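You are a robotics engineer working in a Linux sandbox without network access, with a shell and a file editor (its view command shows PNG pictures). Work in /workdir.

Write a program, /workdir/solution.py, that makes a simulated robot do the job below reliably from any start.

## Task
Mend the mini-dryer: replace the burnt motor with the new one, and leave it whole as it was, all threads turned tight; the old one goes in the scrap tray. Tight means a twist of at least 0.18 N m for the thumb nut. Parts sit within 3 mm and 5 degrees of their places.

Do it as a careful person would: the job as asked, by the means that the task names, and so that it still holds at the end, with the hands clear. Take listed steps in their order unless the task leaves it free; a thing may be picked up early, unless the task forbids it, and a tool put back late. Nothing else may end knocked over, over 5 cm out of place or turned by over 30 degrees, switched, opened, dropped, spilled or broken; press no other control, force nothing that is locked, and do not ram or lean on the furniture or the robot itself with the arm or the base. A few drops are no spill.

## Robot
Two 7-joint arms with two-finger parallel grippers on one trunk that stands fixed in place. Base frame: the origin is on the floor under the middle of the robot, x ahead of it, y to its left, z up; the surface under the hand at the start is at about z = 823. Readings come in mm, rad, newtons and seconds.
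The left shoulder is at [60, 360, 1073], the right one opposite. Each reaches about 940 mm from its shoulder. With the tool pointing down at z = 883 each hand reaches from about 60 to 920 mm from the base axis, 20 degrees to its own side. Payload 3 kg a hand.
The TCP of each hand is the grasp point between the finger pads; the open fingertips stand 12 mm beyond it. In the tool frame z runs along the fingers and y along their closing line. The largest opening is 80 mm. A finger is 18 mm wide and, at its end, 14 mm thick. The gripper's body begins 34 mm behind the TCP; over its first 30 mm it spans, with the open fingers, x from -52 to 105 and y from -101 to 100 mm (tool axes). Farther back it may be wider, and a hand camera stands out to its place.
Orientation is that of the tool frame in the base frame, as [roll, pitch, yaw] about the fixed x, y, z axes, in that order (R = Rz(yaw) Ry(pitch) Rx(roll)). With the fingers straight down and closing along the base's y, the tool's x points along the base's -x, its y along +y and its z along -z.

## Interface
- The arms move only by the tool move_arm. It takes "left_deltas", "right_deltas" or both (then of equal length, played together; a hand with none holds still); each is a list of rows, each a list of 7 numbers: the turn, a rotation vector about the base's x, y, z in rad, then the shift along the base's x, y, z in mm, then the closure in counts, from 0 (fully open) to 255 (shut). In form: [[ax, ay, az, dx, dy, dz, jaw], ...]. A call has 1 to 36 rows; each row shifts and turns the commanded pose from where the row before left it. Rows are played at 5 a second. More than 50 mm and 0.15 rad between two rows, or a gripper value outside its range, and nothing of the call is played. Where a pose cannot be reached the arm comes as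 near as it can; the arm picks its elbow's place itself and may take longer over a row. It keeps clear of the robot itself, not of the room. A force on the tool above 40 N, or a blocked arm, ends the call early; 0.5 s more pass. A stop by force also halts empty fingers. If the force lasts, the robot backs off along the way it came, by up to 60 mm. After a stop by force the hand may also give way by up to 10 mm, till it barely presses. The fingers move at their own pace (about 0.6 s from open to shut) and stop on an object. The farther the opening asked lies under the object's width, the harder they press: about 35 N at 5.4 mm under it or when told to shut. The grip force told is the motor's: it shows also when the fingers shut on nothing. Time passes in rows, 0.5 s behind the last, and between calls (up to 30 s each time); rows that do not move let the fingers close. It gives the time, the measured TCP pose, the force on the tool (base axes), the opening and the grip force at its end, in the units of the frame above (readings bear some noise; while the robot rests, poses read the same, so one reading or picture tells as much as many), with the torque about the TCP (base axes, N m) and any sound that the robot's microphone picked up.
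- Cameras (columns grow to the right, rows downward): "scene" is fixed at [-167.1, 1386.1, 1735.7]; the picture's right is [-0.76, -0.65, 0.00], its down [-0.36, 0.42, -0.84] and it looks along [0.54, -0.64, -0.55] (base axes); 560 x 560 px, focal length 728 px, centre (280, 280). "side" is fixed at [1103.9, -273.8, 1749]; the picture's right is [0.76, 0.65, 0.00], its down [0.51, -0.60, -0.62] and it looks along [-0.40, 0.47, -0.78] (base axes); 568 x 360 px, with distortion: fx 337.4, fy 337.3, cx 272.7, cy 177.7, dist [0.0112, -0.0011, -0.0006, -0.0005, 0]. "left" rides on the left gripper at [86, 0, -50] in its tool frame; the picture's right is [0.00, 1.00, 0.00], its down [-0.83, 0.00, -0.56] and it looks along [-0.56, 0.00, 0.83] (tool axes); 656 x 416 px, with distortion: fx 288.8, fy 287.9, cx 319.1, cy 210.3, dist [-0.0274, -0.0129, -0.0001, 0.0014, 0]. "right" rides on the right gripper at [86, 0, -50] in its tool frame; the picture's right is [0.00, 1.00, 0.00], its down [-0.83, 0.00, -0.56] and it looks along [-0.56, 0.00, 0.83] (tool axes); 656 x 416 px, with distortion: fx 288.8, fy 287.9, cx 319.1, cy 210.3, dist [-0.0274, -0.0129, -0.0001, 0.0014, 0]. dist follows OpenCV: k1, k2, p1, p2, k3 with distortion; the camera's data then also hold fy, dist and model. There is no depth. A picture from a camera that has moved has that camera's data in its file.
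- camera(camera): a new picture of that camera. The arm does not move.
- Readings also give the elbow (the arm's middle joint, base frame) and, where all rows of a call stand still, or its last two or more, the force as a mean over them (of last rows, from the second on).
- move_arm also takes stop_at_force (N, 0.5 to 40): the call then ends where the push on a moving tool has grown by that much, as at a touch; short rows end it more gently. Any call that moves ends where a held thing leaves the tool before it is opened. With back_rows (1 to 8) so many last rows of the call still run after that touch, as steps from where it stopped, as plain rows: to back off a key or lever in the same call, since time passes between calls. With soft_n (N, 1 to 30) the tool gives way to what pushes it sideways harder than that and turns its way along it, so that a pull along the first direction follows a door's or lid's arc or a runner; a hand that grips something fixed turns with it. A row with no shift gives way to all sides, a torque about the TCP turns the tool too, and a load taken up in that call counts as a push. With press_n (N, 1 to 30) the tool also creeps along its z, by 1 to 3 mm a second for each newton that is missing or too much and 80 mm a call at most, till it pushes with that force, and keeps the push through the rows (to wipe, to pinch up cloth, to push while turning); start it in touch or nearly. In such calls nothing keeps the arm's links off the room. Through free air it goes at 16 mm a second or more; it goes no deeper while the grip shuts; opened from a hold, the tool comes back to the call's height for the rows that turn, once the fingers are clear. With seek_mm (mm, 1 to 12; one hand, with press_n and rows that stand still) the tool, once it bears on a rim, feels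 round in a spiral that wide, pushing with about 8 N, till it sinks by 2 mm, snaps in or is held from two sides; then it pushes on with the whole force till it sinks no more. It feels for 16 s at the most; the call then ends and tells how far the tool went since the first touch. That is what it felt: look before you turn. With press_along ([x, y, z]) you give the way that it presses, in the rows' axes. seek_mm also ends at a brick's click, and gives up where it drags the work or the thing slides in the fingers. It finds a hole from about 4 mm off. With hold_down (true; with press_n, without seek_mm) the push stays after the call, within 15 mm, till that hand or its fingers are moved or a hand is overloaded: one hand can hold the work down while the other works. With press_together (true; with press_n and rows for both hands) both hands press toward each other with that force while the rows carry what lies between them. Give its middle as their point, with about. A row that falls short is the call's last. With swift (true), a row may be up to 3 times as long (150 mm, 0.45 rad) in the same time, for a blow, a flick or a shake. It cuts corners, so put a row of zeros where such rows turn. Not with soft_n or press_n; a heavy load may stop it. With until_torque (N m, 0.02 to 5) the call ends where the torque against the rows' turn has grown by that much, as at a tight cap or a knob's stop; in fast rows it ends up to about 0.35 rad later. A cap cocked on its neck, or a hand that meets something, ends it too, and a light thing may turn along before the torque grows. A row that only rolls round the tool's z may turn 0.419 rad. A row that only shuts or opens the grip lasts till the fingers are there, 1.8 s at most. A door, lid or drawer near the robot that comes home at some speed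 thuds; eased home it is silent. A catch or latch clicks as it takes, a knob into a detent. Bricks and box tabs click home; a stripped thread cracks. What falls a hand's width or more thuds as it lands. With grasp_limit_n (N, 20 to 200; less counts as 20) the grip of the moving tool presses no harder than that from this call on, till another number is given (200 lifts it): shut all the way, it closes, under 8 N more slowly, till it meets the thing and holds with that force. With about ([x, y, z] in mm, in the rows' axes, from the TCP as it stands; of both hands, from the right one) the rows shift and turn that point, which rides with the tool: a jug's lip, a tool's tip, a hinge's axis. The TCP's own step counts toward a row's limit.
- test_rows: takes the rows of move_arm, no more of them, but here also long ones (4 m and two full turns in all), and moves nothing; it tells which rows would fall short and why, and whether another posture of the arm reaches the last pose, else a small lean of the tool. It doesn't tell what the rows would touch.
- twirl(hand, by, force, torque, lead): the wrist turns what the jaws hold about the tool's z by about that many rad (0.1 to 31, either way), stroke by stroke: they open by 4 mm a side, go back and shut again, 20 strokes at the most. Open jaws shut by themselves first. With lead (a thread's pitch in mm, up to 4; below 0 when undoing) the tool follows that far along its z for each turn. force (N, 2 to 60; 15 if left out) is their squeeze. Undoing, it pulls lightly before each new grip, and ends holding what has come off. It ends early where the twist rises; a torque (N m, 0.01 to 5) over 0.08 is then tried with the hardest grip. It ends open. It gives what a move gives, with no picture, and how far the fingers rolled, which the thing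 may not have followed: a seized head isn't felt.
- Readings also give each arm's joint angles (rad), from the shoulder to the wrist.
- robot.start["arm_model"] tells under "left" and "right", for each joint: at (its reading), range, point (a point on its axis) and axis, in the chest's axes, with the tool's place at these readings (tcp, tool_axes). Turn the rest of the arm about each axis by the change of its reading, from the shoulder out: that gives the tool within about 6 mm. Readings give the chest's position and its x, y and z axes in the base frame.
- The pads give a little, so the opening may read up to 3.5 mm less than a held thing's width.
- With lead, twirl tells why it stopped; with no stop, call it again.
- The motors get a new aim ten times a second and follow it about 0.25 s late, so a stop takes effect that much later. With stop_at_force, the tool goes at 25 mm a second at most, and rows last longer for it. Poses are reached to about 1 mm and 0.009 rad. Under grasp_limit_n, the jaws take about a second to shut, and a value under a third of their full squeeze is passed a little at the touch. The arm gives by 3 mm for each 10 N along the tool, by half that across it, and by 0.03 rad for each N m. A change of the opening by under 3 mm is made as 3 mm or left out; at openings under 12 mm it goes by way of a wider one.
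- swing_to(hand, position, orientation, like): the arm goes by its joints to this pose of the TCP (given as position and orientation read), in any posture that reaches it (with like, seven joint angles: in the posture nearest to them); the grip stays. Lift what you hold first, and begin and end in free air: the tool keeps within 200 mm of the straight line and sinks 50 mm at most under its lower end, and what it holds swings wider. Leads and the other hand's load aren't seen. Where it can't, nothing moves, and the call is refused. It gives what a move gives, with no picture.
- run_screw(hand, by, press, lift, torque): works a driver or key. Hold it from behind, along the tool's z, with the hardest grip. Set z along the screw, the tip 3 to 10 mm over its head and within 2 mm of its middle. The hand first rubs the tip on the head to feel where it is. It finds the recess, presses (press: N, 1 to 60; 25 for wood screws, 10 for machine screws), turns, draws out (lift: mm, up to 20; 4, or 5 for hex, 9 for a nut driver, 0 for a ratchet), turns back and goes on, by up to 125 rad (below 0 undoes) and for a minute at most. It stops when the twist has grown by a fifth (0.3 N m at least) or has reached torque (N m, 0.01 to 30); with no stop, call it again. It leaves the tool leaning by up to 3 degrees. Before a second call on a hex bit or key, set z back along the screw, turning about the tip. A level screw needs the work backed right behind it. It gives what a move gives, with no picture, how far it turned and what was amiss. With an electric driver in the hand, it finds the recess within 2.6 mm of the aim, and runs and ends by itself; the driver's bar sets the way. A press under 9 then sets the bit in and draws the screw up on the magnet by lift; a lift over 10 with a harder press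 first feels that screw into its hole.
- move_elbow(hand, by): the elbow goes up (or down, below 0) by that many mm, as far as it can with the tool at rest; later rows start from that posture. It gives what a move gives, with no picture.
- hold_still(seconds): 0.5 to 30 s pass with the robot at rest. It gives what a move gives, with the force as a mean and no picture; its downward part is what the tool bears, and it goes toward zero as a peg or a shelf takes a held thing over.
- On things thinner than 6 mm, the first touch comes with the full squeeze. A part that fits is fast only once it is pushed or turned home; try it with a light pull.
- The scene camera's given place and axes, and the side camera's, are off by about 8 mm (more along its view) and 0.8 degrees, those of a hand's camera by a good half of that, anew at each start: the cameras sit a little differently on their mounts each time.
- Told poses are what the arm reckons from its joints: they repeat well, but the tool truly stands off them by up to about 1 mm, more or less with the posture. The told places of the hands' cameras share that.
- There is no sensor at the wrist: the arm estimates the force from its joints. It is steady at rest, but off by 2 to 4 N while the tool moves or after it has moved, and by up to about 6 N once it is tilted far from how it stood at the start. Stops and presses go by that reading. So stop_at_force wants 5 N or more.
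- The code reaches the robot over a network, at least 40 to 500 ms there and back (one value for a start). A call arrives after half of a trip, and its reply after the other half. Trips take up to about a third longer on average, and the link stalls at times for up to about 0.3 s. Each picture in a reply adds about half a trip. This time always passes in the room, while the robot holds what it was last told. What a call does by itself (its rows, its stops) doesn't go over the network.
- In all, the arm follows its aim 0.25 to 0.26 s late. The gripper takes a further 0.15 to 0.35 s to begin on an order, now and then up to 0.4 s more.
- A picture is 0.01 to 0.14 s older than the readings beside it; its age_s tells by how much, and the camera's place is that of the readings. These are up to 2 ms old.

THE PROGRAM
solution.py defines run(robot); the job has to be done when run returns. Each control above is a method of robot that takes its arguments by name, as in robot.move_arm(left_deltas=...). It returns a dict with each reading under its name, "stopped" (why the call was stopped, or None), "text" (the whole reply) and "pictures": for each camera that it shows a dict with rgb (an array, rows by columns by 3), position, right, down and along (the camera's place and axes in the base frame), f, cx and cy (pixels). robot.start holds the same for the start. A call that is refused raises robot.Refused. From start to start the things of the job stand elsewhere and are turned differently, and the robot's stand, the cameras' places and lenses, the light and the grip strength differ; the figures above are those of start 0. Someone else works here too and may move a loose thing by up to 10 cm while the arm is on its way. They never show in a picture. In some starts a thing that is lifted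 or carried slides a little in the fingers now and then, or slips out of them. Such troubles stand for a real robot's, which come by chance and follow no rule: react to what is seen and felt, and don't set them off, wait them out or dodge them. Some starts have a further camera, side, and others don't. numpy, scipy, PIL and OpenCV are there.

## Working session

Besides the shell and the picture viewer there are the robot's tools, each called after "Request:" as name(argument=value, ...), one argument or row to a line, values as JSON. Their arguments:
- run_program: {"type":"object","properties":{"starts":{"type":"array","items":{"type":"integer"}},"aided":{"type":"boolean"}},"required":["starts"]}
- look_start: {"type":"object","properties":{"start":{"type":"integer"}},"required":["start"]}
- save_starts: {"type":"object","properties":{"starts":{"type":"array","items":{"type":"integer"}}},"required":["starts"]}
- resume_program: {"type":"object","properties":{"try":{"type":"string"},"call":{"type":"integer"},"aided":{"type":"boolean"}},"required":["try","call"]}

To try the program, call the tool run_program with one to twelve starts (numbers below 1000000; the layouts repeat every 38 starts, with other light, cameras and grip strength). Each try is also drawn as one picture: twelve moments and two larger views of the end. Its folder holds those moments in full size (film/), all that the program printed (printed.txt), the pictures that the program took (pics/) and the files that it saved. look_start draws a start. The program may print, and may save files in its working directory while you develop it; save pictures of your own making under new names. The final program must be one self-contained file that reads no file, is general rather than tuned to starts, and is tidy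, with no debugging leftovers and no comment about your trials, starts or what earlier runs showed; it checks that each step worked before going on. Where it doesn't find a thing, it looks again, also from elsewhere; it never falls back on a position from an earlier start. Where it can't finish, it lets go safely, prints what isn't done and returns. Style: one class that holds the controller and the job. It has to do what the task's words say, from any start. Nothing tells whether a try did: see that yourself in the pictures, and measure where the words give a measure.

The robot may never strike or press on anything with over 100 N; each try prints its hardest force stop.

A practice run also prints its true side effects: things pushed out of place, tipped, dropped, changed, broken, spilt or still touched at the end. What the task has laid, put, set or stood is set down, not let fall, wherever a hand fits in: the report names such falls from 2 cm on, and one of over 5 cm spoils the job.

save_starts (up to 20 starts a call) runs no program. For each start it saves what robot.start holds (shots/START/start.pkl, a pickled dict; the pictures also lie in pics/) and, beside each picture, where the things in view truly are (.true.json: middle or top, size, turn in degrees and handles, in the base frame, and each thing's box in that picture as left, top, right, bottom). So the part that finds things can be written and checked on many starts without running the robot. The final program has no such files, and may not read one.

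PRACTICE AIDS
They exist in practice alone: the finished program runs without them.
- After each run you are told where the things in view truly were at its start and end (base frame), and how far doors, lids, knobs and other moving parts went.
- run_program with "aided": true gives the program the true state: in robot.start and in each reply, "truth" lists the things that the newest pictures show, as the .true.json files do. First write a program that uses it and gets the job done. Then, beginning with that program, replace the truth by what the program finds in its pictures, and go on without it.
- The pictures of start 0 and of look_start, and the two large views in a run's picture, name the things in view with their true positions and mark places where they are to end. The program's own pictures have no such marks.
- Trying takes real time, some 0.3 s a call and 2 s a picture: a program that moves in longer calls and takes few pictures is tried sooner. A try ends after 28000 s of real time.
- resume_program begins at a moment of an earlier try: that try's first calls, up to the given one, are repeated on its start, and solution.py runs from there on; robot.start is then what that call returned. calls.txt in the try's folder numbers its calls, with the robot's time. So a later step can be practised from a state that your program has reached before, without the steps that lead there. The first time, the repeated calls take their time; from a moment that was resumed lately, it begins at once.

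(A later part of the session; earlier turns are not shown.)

```bash
cd /workdir && f=runs/013_start10/log.txt; grep -n "==\|!!" $f | cut -c1-110; echo; awk '/== bring_dryer_near/,/== lay_out/' $f | grep -v " al \|align" | cut -c1-200 | head -50
```

```text
1:0 0s == find_dryer() real 0
7:56 108s == bring_dryer_near() real 65
8:93 179s == slide_dryer([691.78, 40.92, 811.81]) real 107
20:107 209s !! bring_dryer_near: the dryer is still out of reach
21:107 209s == recover() real 158
24:111 226s == bring_dryer_near() real 167
25:149 303s == slide_dryer([697.99, 53.45, 811.81]) real 222
37:163 328s == lay_out() real 255
72:201 405s == take_off(first thumb nut) real 312
93:218 630s == take_off(second thumb nut) real 620
114:236 847s == take_off(intake grille) real 894
135:259 894s == take_off(air filter) real 926
154:277 931s == take_out_motor() real 954
164:284 946s !! take_out_motor: the burnt motor slipped out of the fingers
165:284 946s == recover() real 963
170:289 964s == take_out_motor() real 973
186:303 997s == scrap_motor() real 999
211:329 1074s == put_on(new motor) real 1055
235:354 1129s == put_on(air filter) real 1096
258:376 1171s == put_on(intake grille) real 1130
282:398 1212s == put_on(first thumb nut) real 1163
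293:408 1234s !! put_on: the fingers missed the first thumb nut
294:408 1234s == recover() real 1176
298:413 1255s == put_on(first thumb nut) real 1189
333:453 1500s == put_on(second thumb nut) real 1453
368:492 1737s == put_dryer_back() real 1749
369:492 1737s == slide_dryer([739.78, -63.08, 811.81]) real 1749
383:509 1764s !! slide_dryer: the hand cannot get at the intake grille
384:509 1764s == recover() real 1783
386:512 1776s !! recover: the hand cannot get at the intake grille
387:512 1776s == recover() real 1789
389:512 1776s !! recover: the hand cannot get at the intake grille
390:512 1776s == recover() real 1789
392:512 1776s !! recover: the hand cannot get at the intake grille

56 108s == bring_dryer_near() real 65
93 179s == slide_dryer([691.78, 40.92, 811.81]) real 107
93 179s best_grip(left,[739.78, -63.08, 916.81],28,..,[0.0, -0.1, -0.21]) -> Spot(24,[739.78, -63.08, 916.81],150,-6)
96 184s find_grille(<739.8 -63.1 916.8 y-46.0 t0.0>,6) -> <739.6 -63.1 916.9 y-46.0 t0.0>
97 190s   . move_arm l p[739.5, -63.4, 944.2] F[-1.2, 0.4, -1.0] M[-0.06, -0.16, -0.15] gap 50.0 0.0 q7 -2.937 
99 193s   . move_arm l p[739.7, -63.1, 944.2] F[-1.1, 0.8, -1.1] M[-0.03, -0.15, -0.1] gap 29.0 43.0 q7 -2.936 
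101 200s   . move_arm l p[692.2, 41.4, 948.2] F[0.1, -0.8, -23.2] M[-0.06, -0.15, 0.06] gap 29.0 43.1 q7 -2.96 
103 203s   . move_arm l p[693.4, 41.4, 946.7] F[-1.3, -0.2, -1.9] M[-0.1, -0.14, 0.08] gap 50.0 0.1 q7 -2.965 
104 204s best_grip(left,[691.78, 40.92, 916.81],28,[-2.64, -2.37, -2.11, 0.51, 0.77, 1.03],(0.00)) -> Spot(26,[691.78, 40.92, 916.81],-151,0)
107 209s   T [('ousing', [673, 59, 877], -45, 0), ('grille', [698, 37, 936], -45, 0), ('mb nut', [645, 90, 939], -45, 0), ('mb nut', [750, -15, 939], -45, 0)]
107 209s find_grille(<691.8 40.9 916.8 y-46.0 t0.0>,6) -> <698.1 37.6 916.8 y-45.0 t0.0>
107 209s !! bring_dryer_near: the dryer is still out of reach
107 209s == recover() real 158
108 217s best_grip(left,[698.07, 37.64, 916.81],28,[-2.62, -2.36, -2.09, 0.52, 0.79, 1.05],(0.00)) -> Spot(26,[698.07, 37.64, 916.81],-150,0)
111 226s find_grille(<698.1 37.6 916.8 y-45.0 t0.0>,6) -> <698.0 37.4 916.8 y-44.9 t0.0>
111 226s == bring_dryer_near() real 167
149 303s == slide_dryer([697.99, 53.45, 811.81]) real 222
149 303s best_grip(left,[697.99, 37.45, 916.81],28,..,[0.0, -0.1, -0.21]) -> Spot(26,[697.99, 37.45, 916.81],150,0)
152 308s find_grille(<698.0 37.4 916.8 y-44.9 t0.0>,6) -> <697.9 37.3 916.8 y-45.0 t0.0>
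153 312s   . move_arm l p[697.6, 37.5, 944.4] F[-1.7, 0.9, 0.5] M[-0.05, -0.23, 0.06] gap 50.0 0.1 q7 -2.855 
155 316s   . move_arm l p[697.4, 37.6, 944.8] F[-0.6, 0.6, -0.2] M[-0.09, -0.16, -0.01] gap 29.0 42.8 q7 -2.859 
157 319s   . move_arm l p[698.6, 53.4, 945.1] F[-1.3, -1.0, -19.4] M[-0.2, -0.33, 0.03] gap 29.0 43.1 q7 -2.873 
159 322s   . move_arm l p[697.8, 53.6, 945.0] F[-0.9, -0.2, -0.7] M[-0.05, -0.16, -0.1] gap 50.0 0.1 q7 -2.876 
160 323s best_grip(left,[697.99, 53.45, 916.81],28,[-2.62, -2.36, -2.09, 0.52, 0.79, 1.05],(0.00)) -> Spot(26,[697.99, 53.45, 916.81],-150,0)
163 328s   T [('ousing', [675, 74, 877], -45, 0), ('grille', [699, 53, 936], -45, 0), ('mb nut', [647, 105, 939], -45, 0), ('mb nut', [752, 1, 939], -45, 0)]
163 328s find_grille(<698.0 53.4 916.8 y-45.0 t0.0>,6) -> <699.6 53.1 916.9 y-44.9 t0.0>
163 328s == lay_out() real 255
```

```bash
cd /workdir && f=runs/013_start10/log.txt; sed -n '154,176p;282,332p;368,383p' $f | grep -v "best_grip\|held_pose" | cut -c1-215
```

```text
277 931s == take_out_motor() real 954
280 936s   T [('filter', [677, 247, 823], -45, 0), (' motor', [698, 52, 883], -44, 0)]
280 936s find_round(burnt motor,[699.56, 53.12, 846.81],6,()) -> (<699.0 51.8 846.8 y-0.0 t0.0>,0.48)
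281 941s   . move_arm l p[698.8, 52.1, 911.3] F[-0.4, 0.9, 0.3] M[-0.18, -0.19, -0.09] gap 47.6 0.0 q7 -2.487 
282 942s   al [698.9, 52.2, 911.5] [3.141, 0.0, 0.004]
282 942s align(left,<699.0 51.8 911.8 y-179.9 t0.0>,0.50) -> None
283 944s   . move_arm l p[698.9, 52.2, 911.5] F[-0.3, 0.8, 0.1] M[-0.13, -0.21, -0.12] gap 25.9 43.2 q7 -2.489 
284 946s   . move_arm l p[698.9, 52.1, 943.9] F[-0.4, 0.4, -1.4] M[-0.06, -0.11, -0.16] gap 1.8 0.0 q7 -2.498 stopped in row 1 (left hand): the held thing left the tool; the commanded pose is now the measured one
284 946s !! take_out_motor: the burnt motor slipped out of the fingers
284 946s == recover() real 963
289 964s   T [(' motor', [699, 52, 883], -44, 0)]
289 964s find_round(dryer,[699.56, 53.12, 811.81],6,()) -> (<699.2 52.4 811.8 y-0.0 t0.0>,0.62)
289 964s find_studs(<699.2 52.4 811.8 y-44.9 t0.0>,1.57) -> (<699.4 52.3 811.8 y-44.3 t0.0>,0.25)
289 964s == take_out_motor() real 973
292 967s find_round(burnt motor,[699.11, 51.93, 846.81],6,()) -> (<699.7 52.0 846.8 y-0.0 t0.0>,0.46)
293 972s   . move_arm l p[699.8, 52.1, 911.2] F[1.2, -0.4, 0.4] M[0.0, 0.04, 0.11] gap 48.3 0.0 q7 -2.477 
294 973s   al [699.9, 52.1, 911.6] [-3.14, -0.005, 0.012]
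294 973s align(left,<699.7 52.0 911.8 y-179.3 t0.0>,0.50) -> None
295 975s   . move_arm l p[699.8, 52.2, 911.7] F[0.7, -0.3, 0.3] M[0.0, 0.03, 0.11] gap 25.5 43.0 q7 -2.477 
398 1212s == put_on(first thumb nut) real 1163
400 1221s   . move_arm l p[624.3, -197.0, 911.5] F[-0.4, 1.0, -1.5] M[-0.19, -0.17, 0.13] gap 45.8 0.0 q7 -2.944 
402 1223s   T [('ousing', [675, 73, 877], -45, 0), ('grille', [699, 52, 936], -45, 0)]
402 1223s find_round(first thumb nut,[624.92, -196.58, 811.81],6,([648.25, -68.35, 811.81])) -> (<625.4 -197.1 811.8 y-0.0 t0.0>,0.47)
403 1227s   . move_arm l p[625.6, -196.1, 826.7] F[-0.5, -0.1, -0.6] M[0.05, -0.07, 0.12] gap 45.8 0.1 q7 -2.946 
404 1228s   al [625.7, -196.1, 826.9] [-3.141, -0.002, -0.787]
406 1231s   al [625.5, -197.2, 827.0] [-3.141, -0.002, -0.787]
406 1231s align(left,<625.4 -197.1 826.8 y135.0 t0.0>,0.50) -> None
407 1233s   . move_arm l p[625.5, -197.2, 827.0] F[-0.2, 0.8, -0.8] M[-0.08, -0.07, 0.1] gap 0.0 30.1 q7 -2.948 
408 1234s   . move_arm l p[625.5, -197.2, 827.0] F[-0.2, 0.8, -0.9] M[-0.08, -0.06, 0.08] gap 46.2 0.1 q7 -2.948 
408 1234s !! put_on: the fingers missed the first thumb nut
408 1234s == recover() real 1176
413 1255s   T [('mb nut', [628, -143, 822], -12, 0)]
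413 1255s find_grille(<699.6 52.2 916.8 y-44.6 t0.0>,6) -> <699.4 52.3 916.9 y-45.1 t0.0>
413 1255s == put_on(first thumb nut) real 1189
415 1264s   . move_arm l p[624.9, -196.5, 911.3] F[-0.6, -0.4, -1.0] M[0.06, -0.15, 0.11] gap 46.2 0.2 q7 -2.922 
417 1266s find_round(first thumb nut,[624.92, -196.58, 811.81],6,([648.25, -68.35, 811.81])) -> (None,0.00)
423 1280s find_round(first thumb nut,[624.92, -196.58, 928.81],130,([648.25, -68.35, 811.81])) -> (None,0.00)
423 1280s find_round(first thumb nut,[624.92, -196.58, 934.81],130,([648.25, -68.35, 811.81])) -> (None,0.00)
423 1280s find_round(first thumb nut,[624.92, -196.58, 811.81],130,([648.25, -68.35, 811.81])) -> (<628.2 -142.9 811.8 y-0.0 t0.0>,0.54)
426 1294s   . move_arm l p[628.1, -142.4, 911.3] F[-1.1, -0.6, 0.1] M[-0.02, -0.05, 0.11] gap 46.2 0.0 q7 -2.885 
428 1296s find_round(first thumb nut,[628.16, -142.89, 811.81],6,([648.25, -68.35, 811.81])) -> (<628.4 -143.5 811.8 y-0.0 t0.0>,0.55)
429 1300s   . move_arm l p[627.8, -144.4, 826.7] F[-1.1, -1.6, -0.7] M[0.18, -0.17, 0.02] gap 46.2 0.1 q7 -2.861 
430 1302s   al [628.1, -144.0, 826.6] [-3.14, 0.0, -0.785]
432 1304s   al [628.2, -144.0, 826.6] [-3.14, 0.0, -0.785]
432 1304s align(left,<628.4 -143.5 826.8 y135.0 t0.0>,0.50) -> None
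433 1306s   . move_arm l p[629.0, -143.2, 826.9] F[-0.7, -0.3, -0.1] M[0.09, -0.08, 0.08] gap 26.9 43.3 q7 -2.862 
434 1308s   . move_arm l p[628.9, -143.3, 866.9] F[-0.1, 0.0, -1.9] M[-0.06, -0.06, 0.01] gap 26.9 42.5 q7 -2.869 
437 1313s   T [('mb nut', [602, 130, 970], -15, 0)]
437 1313s find_held(first thumb nut,<603.7 129.3 976.2 y149.9 t0.2>,<-0.2 0.0 14.8 y-0.0 t0.1>) -> (<-0.2 0.0 15.0 y0.0 t0.1>,0.56)
437 1313s find_round(stud,[647.14, 104.64, 811.81],6) -> (<646.3 103.9 811.8 y-0.0 t0.0>,0.50)
437 1313s find_seat(v,first thumb nut) -> <646.3 103.9 928.8 y-0.0 t0.0>
439 1316s   . move_arm l p[646.8, 103.3, 959.7] F[0.2, -0.9, -1.8] M[0.11, -0.04, 0.1] gap 26.2 42.1 q7 -2.876 
441 1319s   al [647.0, 104.0, 959.7] [-3.14, 0.009, -0.517]
443 1321s   al [646.4, 103.9, 959.4] [-3.138, 0.0, -0.525]
443 1321s align(left,<646.4 103.7 959.5 y150.0 t0.1>,0.25) -> None
444 1324s   . move_arm l p[646.9, 103.5, 950.3] F[-1.1, 0.0, 0.5] M[0.0, -0.13, 0.03] gap 26.2 42.8 q7 -2.868 stopped in row 8 (left hand): F
445 1386s   . twirl l p[646.1, 104.7, 947.6] F[-0.2, 0.7, -1.0] M[-0.15, -0.02, 0.04] gap 41.6 0.1 q7 -3.463 fingers rolled: 16.232 | strokes: 6
446 1451s   . twirl l p[645.8, 104.9, 944.7] F[-0.6, 0.9, -1.2] M[-0.05, -0.07, -0.02] gap 41.6 0.0 q7 -3.494 fingers rolled: 15.708 | strokes: 6
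447 1491s   . twirl l p[646.1, 104.6, 943.9] F[-1.0, 0.8, -2.1] M[0.02, -0.21, 0.06] gap 41.6 0.1 q7 -2.819 fingers rolled: 5.934 | strokes: 4 | stopped: the twist at the wrist rose to the torque asked for
447 1491s twirl(47.70) -> (the twist at the wrist rose to the torque asked for,37.87)
448 1494s   . move_arm l p[646.1, 104.6, 943.8] F[-0.9, 0.4, -2.1] M[0.23, -0.34, 0.31] gap 26.6 26.0 q7 -2.819 
451 1497s   . move_arm l p[646.1, 104.6, 943.8] F[-0.8, -0.3, -1.6] M[0.1, -0.2, 0.06] gap 46.5 0.0 q7 -2.852 
451 1497s proof_twist(first thumb nut) -> 0.23
452 1499s   . move_arm l p[646.1, 104.6, 943.8] F[-0.7, -0.2, -1.5] M[0.09, -0.17, 0.09] gap 46.5 0.0 q7 -2.852 
492 1737s == put_dryer_back() real 1749
492 1737s == slide_dryer([739.78, -63.08, 811.81]) real 1749
495 1741s   T [('ousing', [675, 74, 877], -44, 0), (' motor', [700, 53, 883], -84, 0), ('grille', [700, 52, 936], -45, 0), ('mb nut', [646, 104, 939], -36, 0), ('mb nut', [753, 1, 939], 116, 0)]
495 1741s find_grille(<699.4 52.3 916.8 y-45.1 t0.0>,6) -> <700.1 52.8 916.7 y-44.6 t0.0>
496 1746s   . move_arm l p[700.6, 52.3, 944.5] F[-1.0, 0.2, -0.3] M[-0.08, -0.16, 0.04] gap 50.4 0.1 q7 -3.012 
497 1747s   al [700.7, 52.3, 944.7] [-3.138, 0.005, -0.522]
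499 1750s   al [700.7, 52.4, 944.6] [3.136, 0.003, -0.522]
501 1752s   al [699.4, 52.5, 944.7] [3.14, -0.005, -0.522]
503 1754s   al [700.1, 53.2, 944.4] [-3.14, 0.002, -0.529]
503 1754s align(left,<700.1 52.8 944.7 y150.0 t0.0>,0.50) -> None
504 1756s   . move_arm l p[699.9, 52.8, 944.3] F[-1.9, -0.5, -0.5] M[-0.41, -0.41, -0.16] gap 29.0 43.1 q7 -3.019 
506 1760s   . move_arm l p[705.3, 39.4, 944.7] F[1.2, -5.3, -0.5] M[-0.12, -0.24, -0.04] gap 29.0 43.4 q7 -3.011 stopped in row 1 (left hand): F
508 1763s   . move_arm l p[706.1, 38.9, 944.4] F[-0.2, -0.2, -0.7] M[0.05, -0.12, -0.01] gap 50.0 0.0 q7 -3.011 
509 1764s !! slide_dryer: the hand cannot get at the intake grille
```

```bash
cd /workdir && f=runs/013_start4/log.txt; grep "spot(" $f | cut -c1-150; awk '/== put_on\(first/,0' $f | grep -v "best_grip\|held_pose\|find_round" | cut -c1-215; grep proof runs/013_start10/log.txt
```

```text
96 203s tray_spot(left,0) -> Spot(-754,[836.0, -28.0, 833.41],150,0)
96 203s bench_spot(burnt motor,(left,0),(right,0.00)) -> Spot(26,[732.0, 28.0, 829.41],195,0)
96 203s tray_spot(right,0.00) -> Spot(-227,[828.0, -88.0, 833.41],195,0)
96 203s bench_spot(burnt motor,(left,0),(right,-0.14)) -> Spot(24,[764.0, 32.0, 829.41],75,0)
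96 203s tray_spot(right,-0.14) -> Spot(5,[832.0, -84.0, 833.41],195,-8)
96 203s bench_spot(burnt motor,(left,0),(right,0.14)) -> Spot(24,[732.0, -4.0, 829.41],0,0)
96 203s tray_spot(right,0.14) -> Spot(5,[832.0, -84.0, 833.41],15,8)
96 203s bench_spot(burnt motor,(left,0),(right,-0.28)) -> Spot(22,[768.0, 32.0, 829.41],75,0)
96 203s tray_spot(right,-0.28) -> Spot(22,[852.0, -68.0, 833.41],195,-16)
96 203s bench_spot(burnt motor,(left,0),(right,0.28)) -> Spot(21,[752.0, 48.0, 829.41],60,0)
96 203s tray_spot(right,0.28) -> Spot(20,[848.0, -72.0, 833.41],45,16)
96 203s bench_spot(burnt motor,(left,0),(right,-0.42)) -> Spot(20,[720.0, 80.0, 829.41],45,0)
96 203s tray_spot(right,-0.42) -> Spot(20,[856.0, -44.0, 833.41],195,-24)
96 203s bench_spot(intake grille,(left,0)) -> Spot(14,[852.0, 376.0, 829.41],195,0)
96 203s bench_spot(air filter,(left,0)) -> Spot(24,[740.0, -44.0, 829.41],30,0)
96 203s bench_spot(first thumb nut,(left,0)) -> Spot(16,[712.0, 92.0, 829.41],30,0)
96 203s bench_spot(second thumb nut,(left,0)) -> Spot(16,[688.0, 324.0, 829.41],345,0)
203 834s tray_spot(right,-0.28) -> Spot(22,[852.0, -68.0, 833.41],195,-16)
298 1039s == put_on(first thumb nut) real 1022
301 1053s   . move_arm l p[711.4, 91.9, 928.5] F[0.0, 0.1, -0.5] M[0.03, -0.31, 0.23] gap 45.6 0.0 q7 0.709 
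303 1055s   T [('grille', [793, 205, 952], -91, 0)]
304 1060s   . move_arm l p[711.0, 92.2, 844.1] F[0.4, 1.0, -0.1] M[0.12, -0.06, 0.06] gap 45.6 0.0 q7 0.682 
305 1061s   al [711.0, 92.2, 844.4] [-3.142, 0.002, -2.617]
305 1061s align(left,<710.8 92.2 844.4 y30.0 t0.0>,0.50) -> None
306 1063s   . move_arm l p[710.9, 92.2, 844.4] F[0.3, 1.1, 0.0] M[0.12, -0.06, 0.06] gap 26.3 32.9 q7 0.682 
307 1066s   . move_arm l p[710.7, 92.2, 884.1] F[-0.1, 1.2, -1.7] M[-0.08, -0.22, 0.17] gap 26.3 32.6 q7 0.7 
311 1078s   T [('mb nut', [743, 143, 988], 93, 0)]
311 1078s find_held(first thumb nut,<744.5 143.2 994.5 y165.3 t0.3>,<0.2 0.0 15.0 y-0.0 t0.1>) -> (<0.2 0.0 14.5 y-0.0 t0.1>,0.59)
311 1078s find_seat(v,first thumb nut) -> <791.9 131.2 946.4 y-0.0 t0.0>
313 1081s   . move_arm l p[792.4, 131.7, 975.6] F[-0.6, -1.4, -1.6] M[0.18, -0.25, 0.09] gap 26.3 33.3 q7 -3.101 
315 1084s   al [791.7, 131.3, 977.5] [3.14, 0.001, -0.26]
315 1084s align(left,<791.8 131.2 976.6 y165.0 t0.1>,0.25) -> None
316 1086s   . move_arm l p[791.6, 131.2, 967.5] F[0.6, 1.5, 2.1] M[-0.07, -0.18, 0.23] gap 26.2 32.6 q7 -3.096 stopped in row 9 (left hand): F
317 1149s   . twirl l p[790.9, 131.3, 964.4] F[-1.6, 1.2, 1.0] M[-0.14, -0.33, 0.06] gap 41.4 0.1 q7 -3.297 fingers rolled: 16.057 | strokes: 6
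318 1211s   . twirl l p[790.3, 131.0, 962.2] F[0.0, 0.5, -1.2] M[0.09, -0.29, 0.3] gap 41.5 0.0 q7 -3.276 fingers rolled: 15.708 | strokes: 6
319 1258s   . twirl l p[789.9, 129.6, 961.8] F[0.9, 0.8, -0.6] M[0.04, -0.04, 0.15] gap 41.2 0.1 q7 -2.508 fingers rolled: 5.672 | strokes: 5 | stopped: the twist at the wrist rose to the torque asked for
319 1258s twirl(47.70) -> (the twist at the wrist rose to the torque asked for,37.44)
320 1260s   . move_arm l p[789.9, 129.6, 961.8] F[0.4, 1.3, 0.0] M[0.11, 0.04, 0.13] gap 26.5 25.8 q7 -2.508 
323 1265s   . move_arm l p[789.9, 129.6, 961.7] F[0.6, -0.2, -0.3] M[0.17, -0.02, 0.18] gap 46.4 0.0 q7 -2.539 
323 1265s proof_twist(first thumb nut) -> 0.02
324 1267s   . move_arm l p[789.9, 129.6, 961.7] F[0.0, 0.1, 0.4] M[0.2, 0.03, 0.19] gap 26.4 25.3 q7 -2.539 
327 1272s   . move_arm l p[789.9, 129.6, 961.7] F[1.6, 0.5, 0.2] M[0.05, -0.03, 0.25] gap 46.3 0.1 q7 -2.562 
327 1272s proof_twist(first thumb nut) -> 0.14
328 1274s   . move_arm l p[789.9, 129.6, 961.7] F[1.6, 0.9, 0.6] M[0.06, 0.05, 0.23] gap 26.3 25.3 q7 -2.564 
331 1278s   . move_arm l p[789.9, 129.6, 961.7] F[0.2, 0.4, 0.4] M[0.1, -0.2, 0.01] gap 46.3 0.1 q7 -2.59 
331 1278s proof_twist(first thumb nut) -> -0.05
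332 1280s   . move_arm l p[789.8, 129.6, 961.7] F[1.6, -0.2, 0.4] M[0.11, -0.3, -0.11] gap 26.3 24.7 q7 -2.59 
335 1284s   . move_arm l p[789.9, 129.4, 961.8] F[-0.2, 1.1, -0.7] M[0.02, -0.18, 0.09] gap 46.3 0.2 q7 -2.621 
335 1284s proof_twist(first thumb nut) -> 0.13
336 1286s   . move_arm l p[789.9, 129.4, 961.8] F[-0.1, 1.1, -0.7] M[0.03, -0.19, 0.06] gap 46.3 0.0 q7 -2.621 
337 1287s !! put_on: the first thumb nut is not tight
337 1287s == recover() real 1321
341 1304s   T [('ousing', [791, 236, 893], -92, 0), (' motor', [792, 204, 899], -76, 0), ('filter', [792, 203, 924], 148, 0), ('grille', [792, 203, 952], -93, 0), ('mb nut', [789, 129, 955], 75, 0)]
341 1304s find_grille(<793.0 205.4 934.4 y89.6 t0.0>,6) -> <793.1 203.8 934.6 y87.5 t0.0>
341 1304s == put_on(first thumb nut) real 1330
345 1312s   . move_arm l p[790.1, 129.5, 961.5] F[-1.2, 0.3, -0.1] M[0.06, -0.25, 0.16] gap 46.3 0.0 q7 -2.969 
346 1314s   al [790.1, 129.4, 961.6] [-3.141, -0.002, -0.258]
346 1314s align(left,<790.0 129.7 961.4 y165.0 t0.0>,0.50) -> None
347 1378s   . twirl l p[790.0, 129.5, 963.6] F[-1.4, 0.2, -0.2] M[0.16, -0.41, 0.11] gap 42.5 0.0 q7 1.881 fingers rolled: -14.504 | strokes: 6
348 1455s   . twirl l p[789.9, 128.5, 966.2] F[1.1, 0.7, 0.6] M[0.14, -0.14, 0.2] gap 41.4 0.0 q7 1.747 fingers rolled: -15.533 | strokes: 6
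349 1501s   . twirl l p[789.9, 128.9, 972.6] F[0.0, 0.1, -0.8] M[0.15, -0.07, 0.06] gap 26.4 18.6 q7 1.747 fingers rolled: -9.425 | strokes: 4 | stopped: it has come off its thread and is still held
349 1501s twirl(-52.70) -> (it has come off its thread and is still held,39.46)
350 1502s   . move_arm l p[789.9, 128.9, 972.6] F[0.0, 0.1, -0.8] M[0.15, -0.07, 0.08] gap 26.2 32.3 q7 1.747 
351 1504s   . move_arm l p[789.6, 129.1, 1006.0] F[-1.1, -1.2, -0.6] M[0.4, -0.24, 0.21] gap 26.2 32.6 q7 1.752 
355 1517s   T [('ousing', [791, 235, 893], -92, 0), (' motor', [792, 203, 899], -76, 0), ('filter', [792, 202, 924], 148, 0), ('grille', [792, 202, 952], -93, 0), ('mb nut', [740, 141, 989], -123, 1)]
355 1517s find_held(first thumb nut,<740.8 141.3 994.8 y165.5 t0.2>,<-0.2 0.0 15.2 y-0.0 t0.1>) -> (<-0.2 0.0 14.7 y-0.0 t0.1>,0.58)
355 1517s find_seat(v,first thumb nut) -> <789.2 128.7 946.4 y-0.0 t0.0>
357 1521s   . move_arm l p[789.8, 128.4, 977.0] F[0.9, 0.2, 0.0] M[0.12, -0.13, 0.11] gap 26.2 33.0 q7 -2.946 
359 1523s   al [789.2, 128.7, 977.0] [3.134, 0.003, -0.262]
361 1526s   al [789.6, 129.5, 976.7] [-3.14, 0.002, -0.262]
363 1528s   al [789.8, 127.8, 976.7] [3.142, -0.005, -0.262]
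365 1531s   al [789.5, 129.1, 976.5] [3.141, -0.007, -0.262]
367 1533s   al [789.0, 128.7, 976.9] [-3.14, 0.002, -0.262]
367 1533s align(left,<789.4 128.6 976.8 y165.0 t0.1>,0.25) -> None
368 1536s   . move_arm l p[789.1, 128.6, 967.0] F[1.4, -0.4, 2.8] M[0.24, -0.06, 0.24] gap 26.2 32.9 q7 -2.944 stopped in row 9 (left hand): F
369 1599s   . twirl l p[787.3, 128.1, 964.7] F[-1.5, 0.0, 1.1] M[0.14, -0.28, 0.11] gap 41.5 0.0 q7 -3.272 fingers rolled: 16.057 | strokes: 6
370 1663s   . twirl l p[787.7, 127.4, 962.0] F[-0.8, -1.4, 0.6] M[0.23, -0.33, 0.0] gap 41.4 0.1 q7 -3.276 fingers rolled: 15.708 | strokes: 6
371 1700s   . twirl l p[786.2, 127.0, 960.6] F[1.1, -0.4, -0.4] M[0.29, -0.14, 0.01] gap 41.5 0.0 q7 -2.34 fingers rolled: 5.445 | strokes: 4 | stopped: the twist at the wrist rose to the torque asked for
371 1700s twirl(47.70) -> (the twist at the wrist rose to the torque asked for,37.21)
372 1702s   . move_arm l p[786.2, 127.0, 960.6] F[-0.3, 0.6, 0.9] M[0.15, -0.15, 0.1] gap 26.4 24.9 q7 -2.34 
375 1706s   . move_arm l p[786.3, 127.0, 960.6] F[0.4, -0.5, -0.3] M[0.42, -0.15, 0.1] gap 46.3 0.1 q7 -2.37 
375 1706s proof_twist(first thumb nut) -> 0.36
376 1708s   . move_arm l p[786.3, 127.0, 960.6] F[0.3, -0.5, -0.3] M[0.43, -0.16, 0.11] gap 46.3 0.1 q7 -2.37 
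377 1709s == put_on(second thumb nut) real 1870
379 1720s   . move_arm l p[688.9, 323.2, 928.9] F[1.2, 0.6, 0.7] M[0.14, -0.05, 0.24] gap 46.3 0.1 q7 -0.178 
381 1721s   T [('ousing', [791, 234, 893], -94, 0), (' motor', [791, 201, 899], -77, 0), ('filter', [792, 201, 924], 147, 0), ('grille', [792, 201, 952], -94, 0), ('mb nut', [787, 127, 955], -143, 0)]
382 1726s   . move_arm l p[686.7, 324.1, 844.4] F[-0.1, 1.7, -0.4] M[0.05, -0.24, 0.21] gap 46.3 0.1 q7 -0.171 
383 1728s   al [686.7, 324.1, 844.5] [-3.142, 0.0, 2.88]
383 1728s align(left,<686.9 324.5 844.4 y-15.0 t0.0>,0.50) -> None
384 1730s   . move_arm l p[686.7, 324.1, 844.5] F[-0.1, 1.7, -0.4] M[0.07, -0.26, 0.21] gap 27.3 33.1 q7 -0.171 
385 1732s   . move_arm l p[686.3, 323.9, 884.3] F[0.7, 0.1, -0.7] M[0.22, 0.03, -0.01] gap 27.3 33.5 q7 -0.176 
388 1741s   T [('mb nut', [744, 279, 988], 87, 0)]
388 1741s find_held(second thumb nut,<746.3 278.8 994.8 y-179.7 t0.3>,<-0.1 0.0 15.1 y0.0 t0.0>) -> (<-0.1 0.0 14.3 y-0.0 t0.0>,0.58)
388 1741s find_seat(v,second thumb nut) -> <796.4 275.2 946.4 y-0.0 t0.0>
390 1745s   . move_arm l p[796.9, 275.8, 977.0] F[0.2, 0.5, 1.1] M[0.17, -0.02, 0.14] gap 27.3 33.2 q7 -2.901 
392 1748s   al [796.6, 275.3, 975.7] [3.138, 0.003, 0.005]
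392 1748s align(left,<796.5 275.2 976.4 y180.0 t0.0>,0.25) -> None
393 1750s   . move_arm l p[797.4, 275.3, 967.5] F[-2.0, 0.2, -0.4] M[0.17, -0.22, 0.26] gap 27.3 33.1 q7 -2.899 stopped in row 9 (left hand): F
394 1812s   . twirl l p[796.6, 275.7, 965.0] F[-0.3, 1.4, -1.0] M[0.06, -0.03, 0.24] gap 42.5 0.1 q7 -3.367 fingers rolled: 16.232 | strokes: 6
395 1875s   . twirl l p[796.8, 275.9, 963.8] F[-0.3, 0.4, -0.1] M[0.31, -0.18, 0.1] gap 43.5 0.1 q7 -3.372 fingers rolled: 15.708 | strokes: 6
396 1912s   . twirl l p[796.6, 276.3, 962.3] F[-0.3, 1.4, 0.1] M[0.08, -0.1, 0.17] gap 42.5 0.0 q7 -2.087 fingers rolled: 5.445 | strokes: 4 | stopped: the twist at the wrist rose to the torque asked for
396 1912s twirl(47.70) -> (the twist at the wrist rose to the torque asked for,37.38)
397 1914s   . move_arm l p[796.6, 276.2, 962.3] F[1.3, 0.8, 0.0] M[0.17, 0.01, 0.06] gap 26.4 26.0 q7 -2.087 
400 1918s   . move_arm l p[796.6, 276.3, 962.4] F[0.1, 0.6, 0.2] M[0.16, -0.05, 0.14] gap 46.4 0.0 q7 -2.117 
400 1918s proof_twist(second thumb nut) -> 0.25
401 1920s   . move_arm l p[796.7, 276.3, 962.4] F[0.1, 0.6, 0.2] M[0.16, -0.06, 0.15] gap 46.4 0.0 q7 -2.117 
402 1921s == put_dryer_back() real 2114
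402 1921s == check_dryer() real 2114
405 1926s   T [('ousing', [791, 235, 893], -94, 0), (' motor', [791, 203, 899], -78, 0), ('filter', [791, 202, 924], 146, 0), ('grille', [791, 202, 952], -94, 0), ('mb nut', [796, 276, 955], 67, 0), ('mb nut', [785,
405 1926s find_grille(<793.1 203.8 934.4 y87.5 t0.0>,6) -> <791.7 202.3 934.6 y85.6 t0.0>
408 1930s find_grille(<791.7 202.3 934.4 y85.6 t0.0>,6) -> <791.5 202.2 934.5 y85.6 t0.0>
451 1497s proof_twist(first thumb nut) -> 0.23
486 1728s proof_twist(second thumb nut) -> 0.09
490 1734s proof_twist(second thumb nut) -> 0.24
```

```bash
cd /workdir && f=runs/013_start15/log.txt; grep "spot(" $f | cut -c1-150|tail -8; awk '/== put_on\(intake/,0' $f | head -24 | cut -c1-200; grep -h "find_held" runs/013*/log.txt | sed 's/(\([a-z ]*\),<[^>]*>/ \1/' | cut -c1-130
```

```text
96 177s tray_spot(right,0.28) -> Spot(22,[732.0, -172.0, 818.42],195,16)
96 177s bench_spot(burnt motor,(left,0),(right,-0.42)) -> Spot(20,[660.0, 128.0, 814.42],30,0)
96 177s tray_spot(right,-0.42) -> Spot(20,[736.0, -168.0, 818.42],195,-24)
96 177s bench_spot(intake grille,(left,0)) -> Spot(26,[764.0, -4.0, 814.42],210,0)
96 177s bench_spot(air filter,(left,0)) -> Spot(26,[660.0, -56.0, 814.42],165,0)
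96 177s bench_spot(first thumb nut,(left,0)) -> Spot(24,[648.0, 140.0, 814.42],30,0)
96 177s bench_spot(second thumb nut,(left,0)) -> Spot(24,[648.0, 236.0, 814.42],345,0)
203 766s tray_spot(right,0.00) -> Spot(26,[732.0, -180.0, 818.42],195,0)
278 912s == put_on(intake grille) real 945
278 912s best_grip(left,[764.31, -3.93, 814.42],28,[0.52, 0.78, 1.04, 3.66, 3.92, 4.18],(0.00)) -> Spot(26,[764.31, -3.93, 814.42],210,0)
280 918s   . move_arm l p[763.6, -3.4, 927.0] F[-1.5, -1.8, 0.5] M[0.12, -0.15, 0.03] gap 50.2 0.0 q7 -2.042 
282 919s   T [(' motor', [782, 188, 885], 132, 0), ('filter', [782, 188, 910], -66, 0)]
282 919s find_grille(<764.3 -3.9 814.4 y134.6 t0.0>,6) -> None
288 931s find_grille(<764.3 -3.9 919.4 y134.6 t0.0>,130) -> None
288 931s find_grille(<764.3 -3.9 919.4 y134.6 t0.0>,130) -> None
288 931s find_grille(<764.3 -3.9 814.4 y134.6 t0.0>,130) -> <799.6 36.4 814.5 y134.5 t0.0>
288 931s find_grille(<764.3 -3.9 814.4 y134.6 t0.0>,130) -> <800.1 36.3 814.0 y134.4 t0.0>
288 931s best_grip(left,[800.12, 36.3, 813.98],28,[0.51, 0.78, 1.04, 3.65, 3.92, 4.18],(0.00)) -> Spot(-154,[800.12, 36.3, 813.98],239,0)
288 931s !! put_on: the hand cannot get at the intake grille
288 931s == recover() real 958
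289 936s best_grip(left,[781.97, 188.62, 814.42],125,[2.36, 3.93, 5.5, 7.08],(0.00)) -> Spot(26,[781.97, 188.62, 814.42],225,0)
292 943s find_round(dryer,[781.97, 188.62, 814.42],6,()) -> (<781.6 188.3 814.4 y-0.0 t0.0>,0.65)
292 943s find_studs(<781.6 188.3 814.4 y90.4 t0.0>,1.57) -> (<781.7 188.4 814.4 y90.3 t0.0>,0.35)
292 943s == put_on(intake grille) real 964
292 943s best_grip(left,[800.12, 36.3, 813.98],28,[0.51, 0.78, 1.04, 3.65, 3.92, 4.18],(0.00)) -> Spot(-154,[800.12, 36.3, 813.98],239,0)
292 943s !! put_on: the hand cannot get at the intake grille
292 943s == recover() real 964
293 949s best_grip(left,[781.71, 188.4, 814.42],125,[2.36, 3.93, 5.5, 7.07],(0.00)) -> Spot(26,[781.71, 188.4, 814.42],225,0)
296 956s find_round(dryer,[781.71, 188.4, 814.42],6,()) -> (<781.5 188.4 814.4 y-0.0 t0.0>,0.65)
296 956s find_studs(<781.5 188.4 814.4 y90.3 t0.0>,1.57) -> (<781.6 188.5 814.4 y90.3 t0.0>,0.36)
296 956s == put_on(intake grille) real 972
296 956s best_grip(left,[800.12, 36.3, 813.98],28,[0.51, 0.78, 1.04, 3.65, 3.92, 4.18],(0.00)) -> Spot(-154,[800.12, 36.3, 813.98],239,0)
215 622s find_held first thumb nut,<0.1 0.0 14.6 y-0.0 t0.2>) -> (<0.1 0.0 14.2 y-0.0 t0.2>,0.50)
233 839s find_held second thumb nut,<-0.1 0.0 15.2 y-0.0 t0.2>) -> (<-0.1 0.0 17.3 y-0.0 t0.2>,0.53)
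274 924s find_held air filter,<0.2 0.0 17.2 y0.0 t0.3>) -> (<0.2 0.0 17.3 y-0.0 t0.3>,0.59)
300 989s find_held burnt motor,<-0.5 0.0 64.8 y-0.0 t0.3>) -> (<-0.5 0.0 64.9 y-0.0 t0.3>,0.43)
321 1053s find_held burnt motor,<-0.3 0.0 65.2 y-0.0 t0.0>) -> (<-0.3 0.0 65.0 y0.0 t0.0>,0.40)
347 1114s find_held new motor,<0.2 0.0 65.0 y0.0 t0.1>) -> (<0.2 0.0 65.0 y0.0 t0.1>,0.42)
365 1153s find_held air filter,<0.1 0.0 17.2 y0.0 t0.3>) -> (<0.1 0.0 18.1 y0.0 t0.3>,0.55)
437 1313s find_held first thumb nut,<-0.2 0.0 14.8 y-0.0 t0.1>) -> (<-0.2 0.0 15.0 y0.0 t0.1>,0.56)
466 1539s find_held second thumb nut,<-0.1 0.0 14.7 y0.0 t0.4>) -> (<-0.1 0.0 16.0 y0.0 t0.4>,0.53)
114 393s find_held first thumb nut,<0.1 0.0 14.5 y-0.0 t0.5>) -> (<0.1 0.0 16.5 y-0.0 t0.5>,0.52)
138 613s find_held second thumb nut,<0.1 0.0 14.5 y-0.0 t0.3>) -> (<0.1 0.0 16.5 y-0.0 t0.3>,0.54)
166 678s find_held air filter,<-0.1 0.0 17.3 y0.0 t0.2>) -> (<-0.1 0.0 17.1 y0.0 t0.2>,0.58)
184 715s find_held burnt motor,<0.1 0.0 64.8 y0.0 t0.5>) -> (<0.1 0.0 65.0 y0.0 t0.5>,0.37)
207 778s find_held burnt motor,<-0.2 0.0 64.9 y0.0 t0.2>) -> (<-0.2 0.0 64.8 y0.0 t0.2>,0.43)
241 846s find_held new motor,<0.1 0.0 65.0 y-0.0 t0.4>) -> (<0.2 0.0 64.9 y-0.0 t0.4>,0.42)
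263 890s find_held air filter,<0.2 0.0 16.9 y0.0 t0.2>) -> (<0.2 0.0 17.3 y-0.0 t0.3>,0.52)
116 426s find_held first thumb nut,<-0.0 0.0 15.2 y-0.0 t0.1>) -> (<-0.0 0.0 15.6 y-0.0 t0.1>,0.50)
136 654s find_held second thumb nut,<0.1 0.0 14.9 y0.0 t0.2>) -> (<0.1 0.0 15.0 y0.0 t0.2>,0.59)
172 739s find_held air filter,<-0.0 0.0 17.4 y-0.0 t0.1>) -> (<-0.0 0.0 17.6 y0.0 t0.1>,0.52)
186 784s find_held burnt motor,<-0.2 0.0 64.8 y-0.0 t0.1>) -> (<-0.2 0.0 64.5 y-0.0 t0.1>,0.46)
207 848s find_held burnt motor,<-18.0 0.0 62.8 y0.1 t15.6>) -> (<-18.0 0.0 63.5 y0.1 t15.6>,0.43)
233 914s find_held new motor,<-0.1 0.0 64.5 y0.0 t0.2>) -> (<-0.0 0.0 64.5 y0.0 t0.2>,0.41)
251 958s find_held air filter,<0.4 0.0 17.0 y-0.0 t0.4>) -> (<0.4 0.0 17.1 y-0.0 t0.4>,0.53)
311 1078s find_held first thumb nut,<0.2 0.0 15.0 y-0.0 t0.1>) -> (<0.2 0.0 14.5 y-0.0 t0.1>,0.59)
355 1517s find_held first thumb nut,<-0.2 0.0 15.2 y-0.0 t0.1>) -> (<-0.2 0.0 14.7 y-0.0 t0.1>,0.58)
388 1741s find_held second thumb nut,<-0.1 0.0 15.1 y0.0 t0.0>) -> (<-0.1 0.0 14.3 y-0.0 t0.0>,0.58)
```

```bash
cd /workdir
sed -n '/^def run/,$p' runs/011_start4/solution.py | head -5; sed -n '/^def run/,$p' runs/010_start0/solution.py; cut -c1-170 runs/010_start0/printed.txt | sed 's/ p \[[^]]*\]//' | head -60
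```

```text
def run(robot):
    x=X(robot); L='left'; x.show=lambda *a:0
    g=np.array(x.T('intake grille')[0]['centre']); log=[]
    x.go('right',[450,-420,1200])
    x.go(L,g+[0,0,45],DOWN); cmd=np.zeros(3)
def run(robot):
    x=X(robot); L='left'; show=x.show; x.show=lambda *a:0
    def mz(): x.call('hold_still',seconds=1); return x.st['left_moment'][2]
    def yaw():
        x.pic(L); return [int(t['yaw']) for t in x.T('thumb nut')[:1]+x.T('dryer housing')]
    for i,a in enumerate([0.02,0.03,0.05,0.05,0.1,0.1,0.15,0.15,0.3,0.3,.3]):
        x.grip(L,255); m0=mz()
        x.call('move_arm',left_deltas=[[0,0,-a/5,0,0,0,255]]*5); t=x.st['text']
        m1=mz(); x.grip(L,J(36)); m2=mz()
        print(a,m0,m1,m2,round(m1-m2,2),yaw(),[l for l in t.split('\n') if 'sound' in l or 'stop' in l or 'crack' in l])
0.02 0.19 0.51 0.08 0.43 [2, -47] []
0.03 0.23 0.6 0.03 0.57 [2, -47] []
0.05 0.09 0.68 0.18 0.5 [2, -47] []
0.05 0.19 0.75 0.38 0.37 [2, -47] []
0.1 0.37 0.55 0.17 0.38 [2, -47] []
0.1 0.18 0.3 0.14 0.16 [2, -47] []
0.15 0.14 0.17 0.02 0.15 [2, -47] []
0.15 -0.01 0.63 0.16 0.47 [2, -47] []
0.3 0.16 0.48 0.11 0.37 [2, -47] []
0.3 0.09 0.24 0.09 0.15 [2, -47] []
0.3 0.08 0.55 0.11 0.44 [2, -47] []
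```

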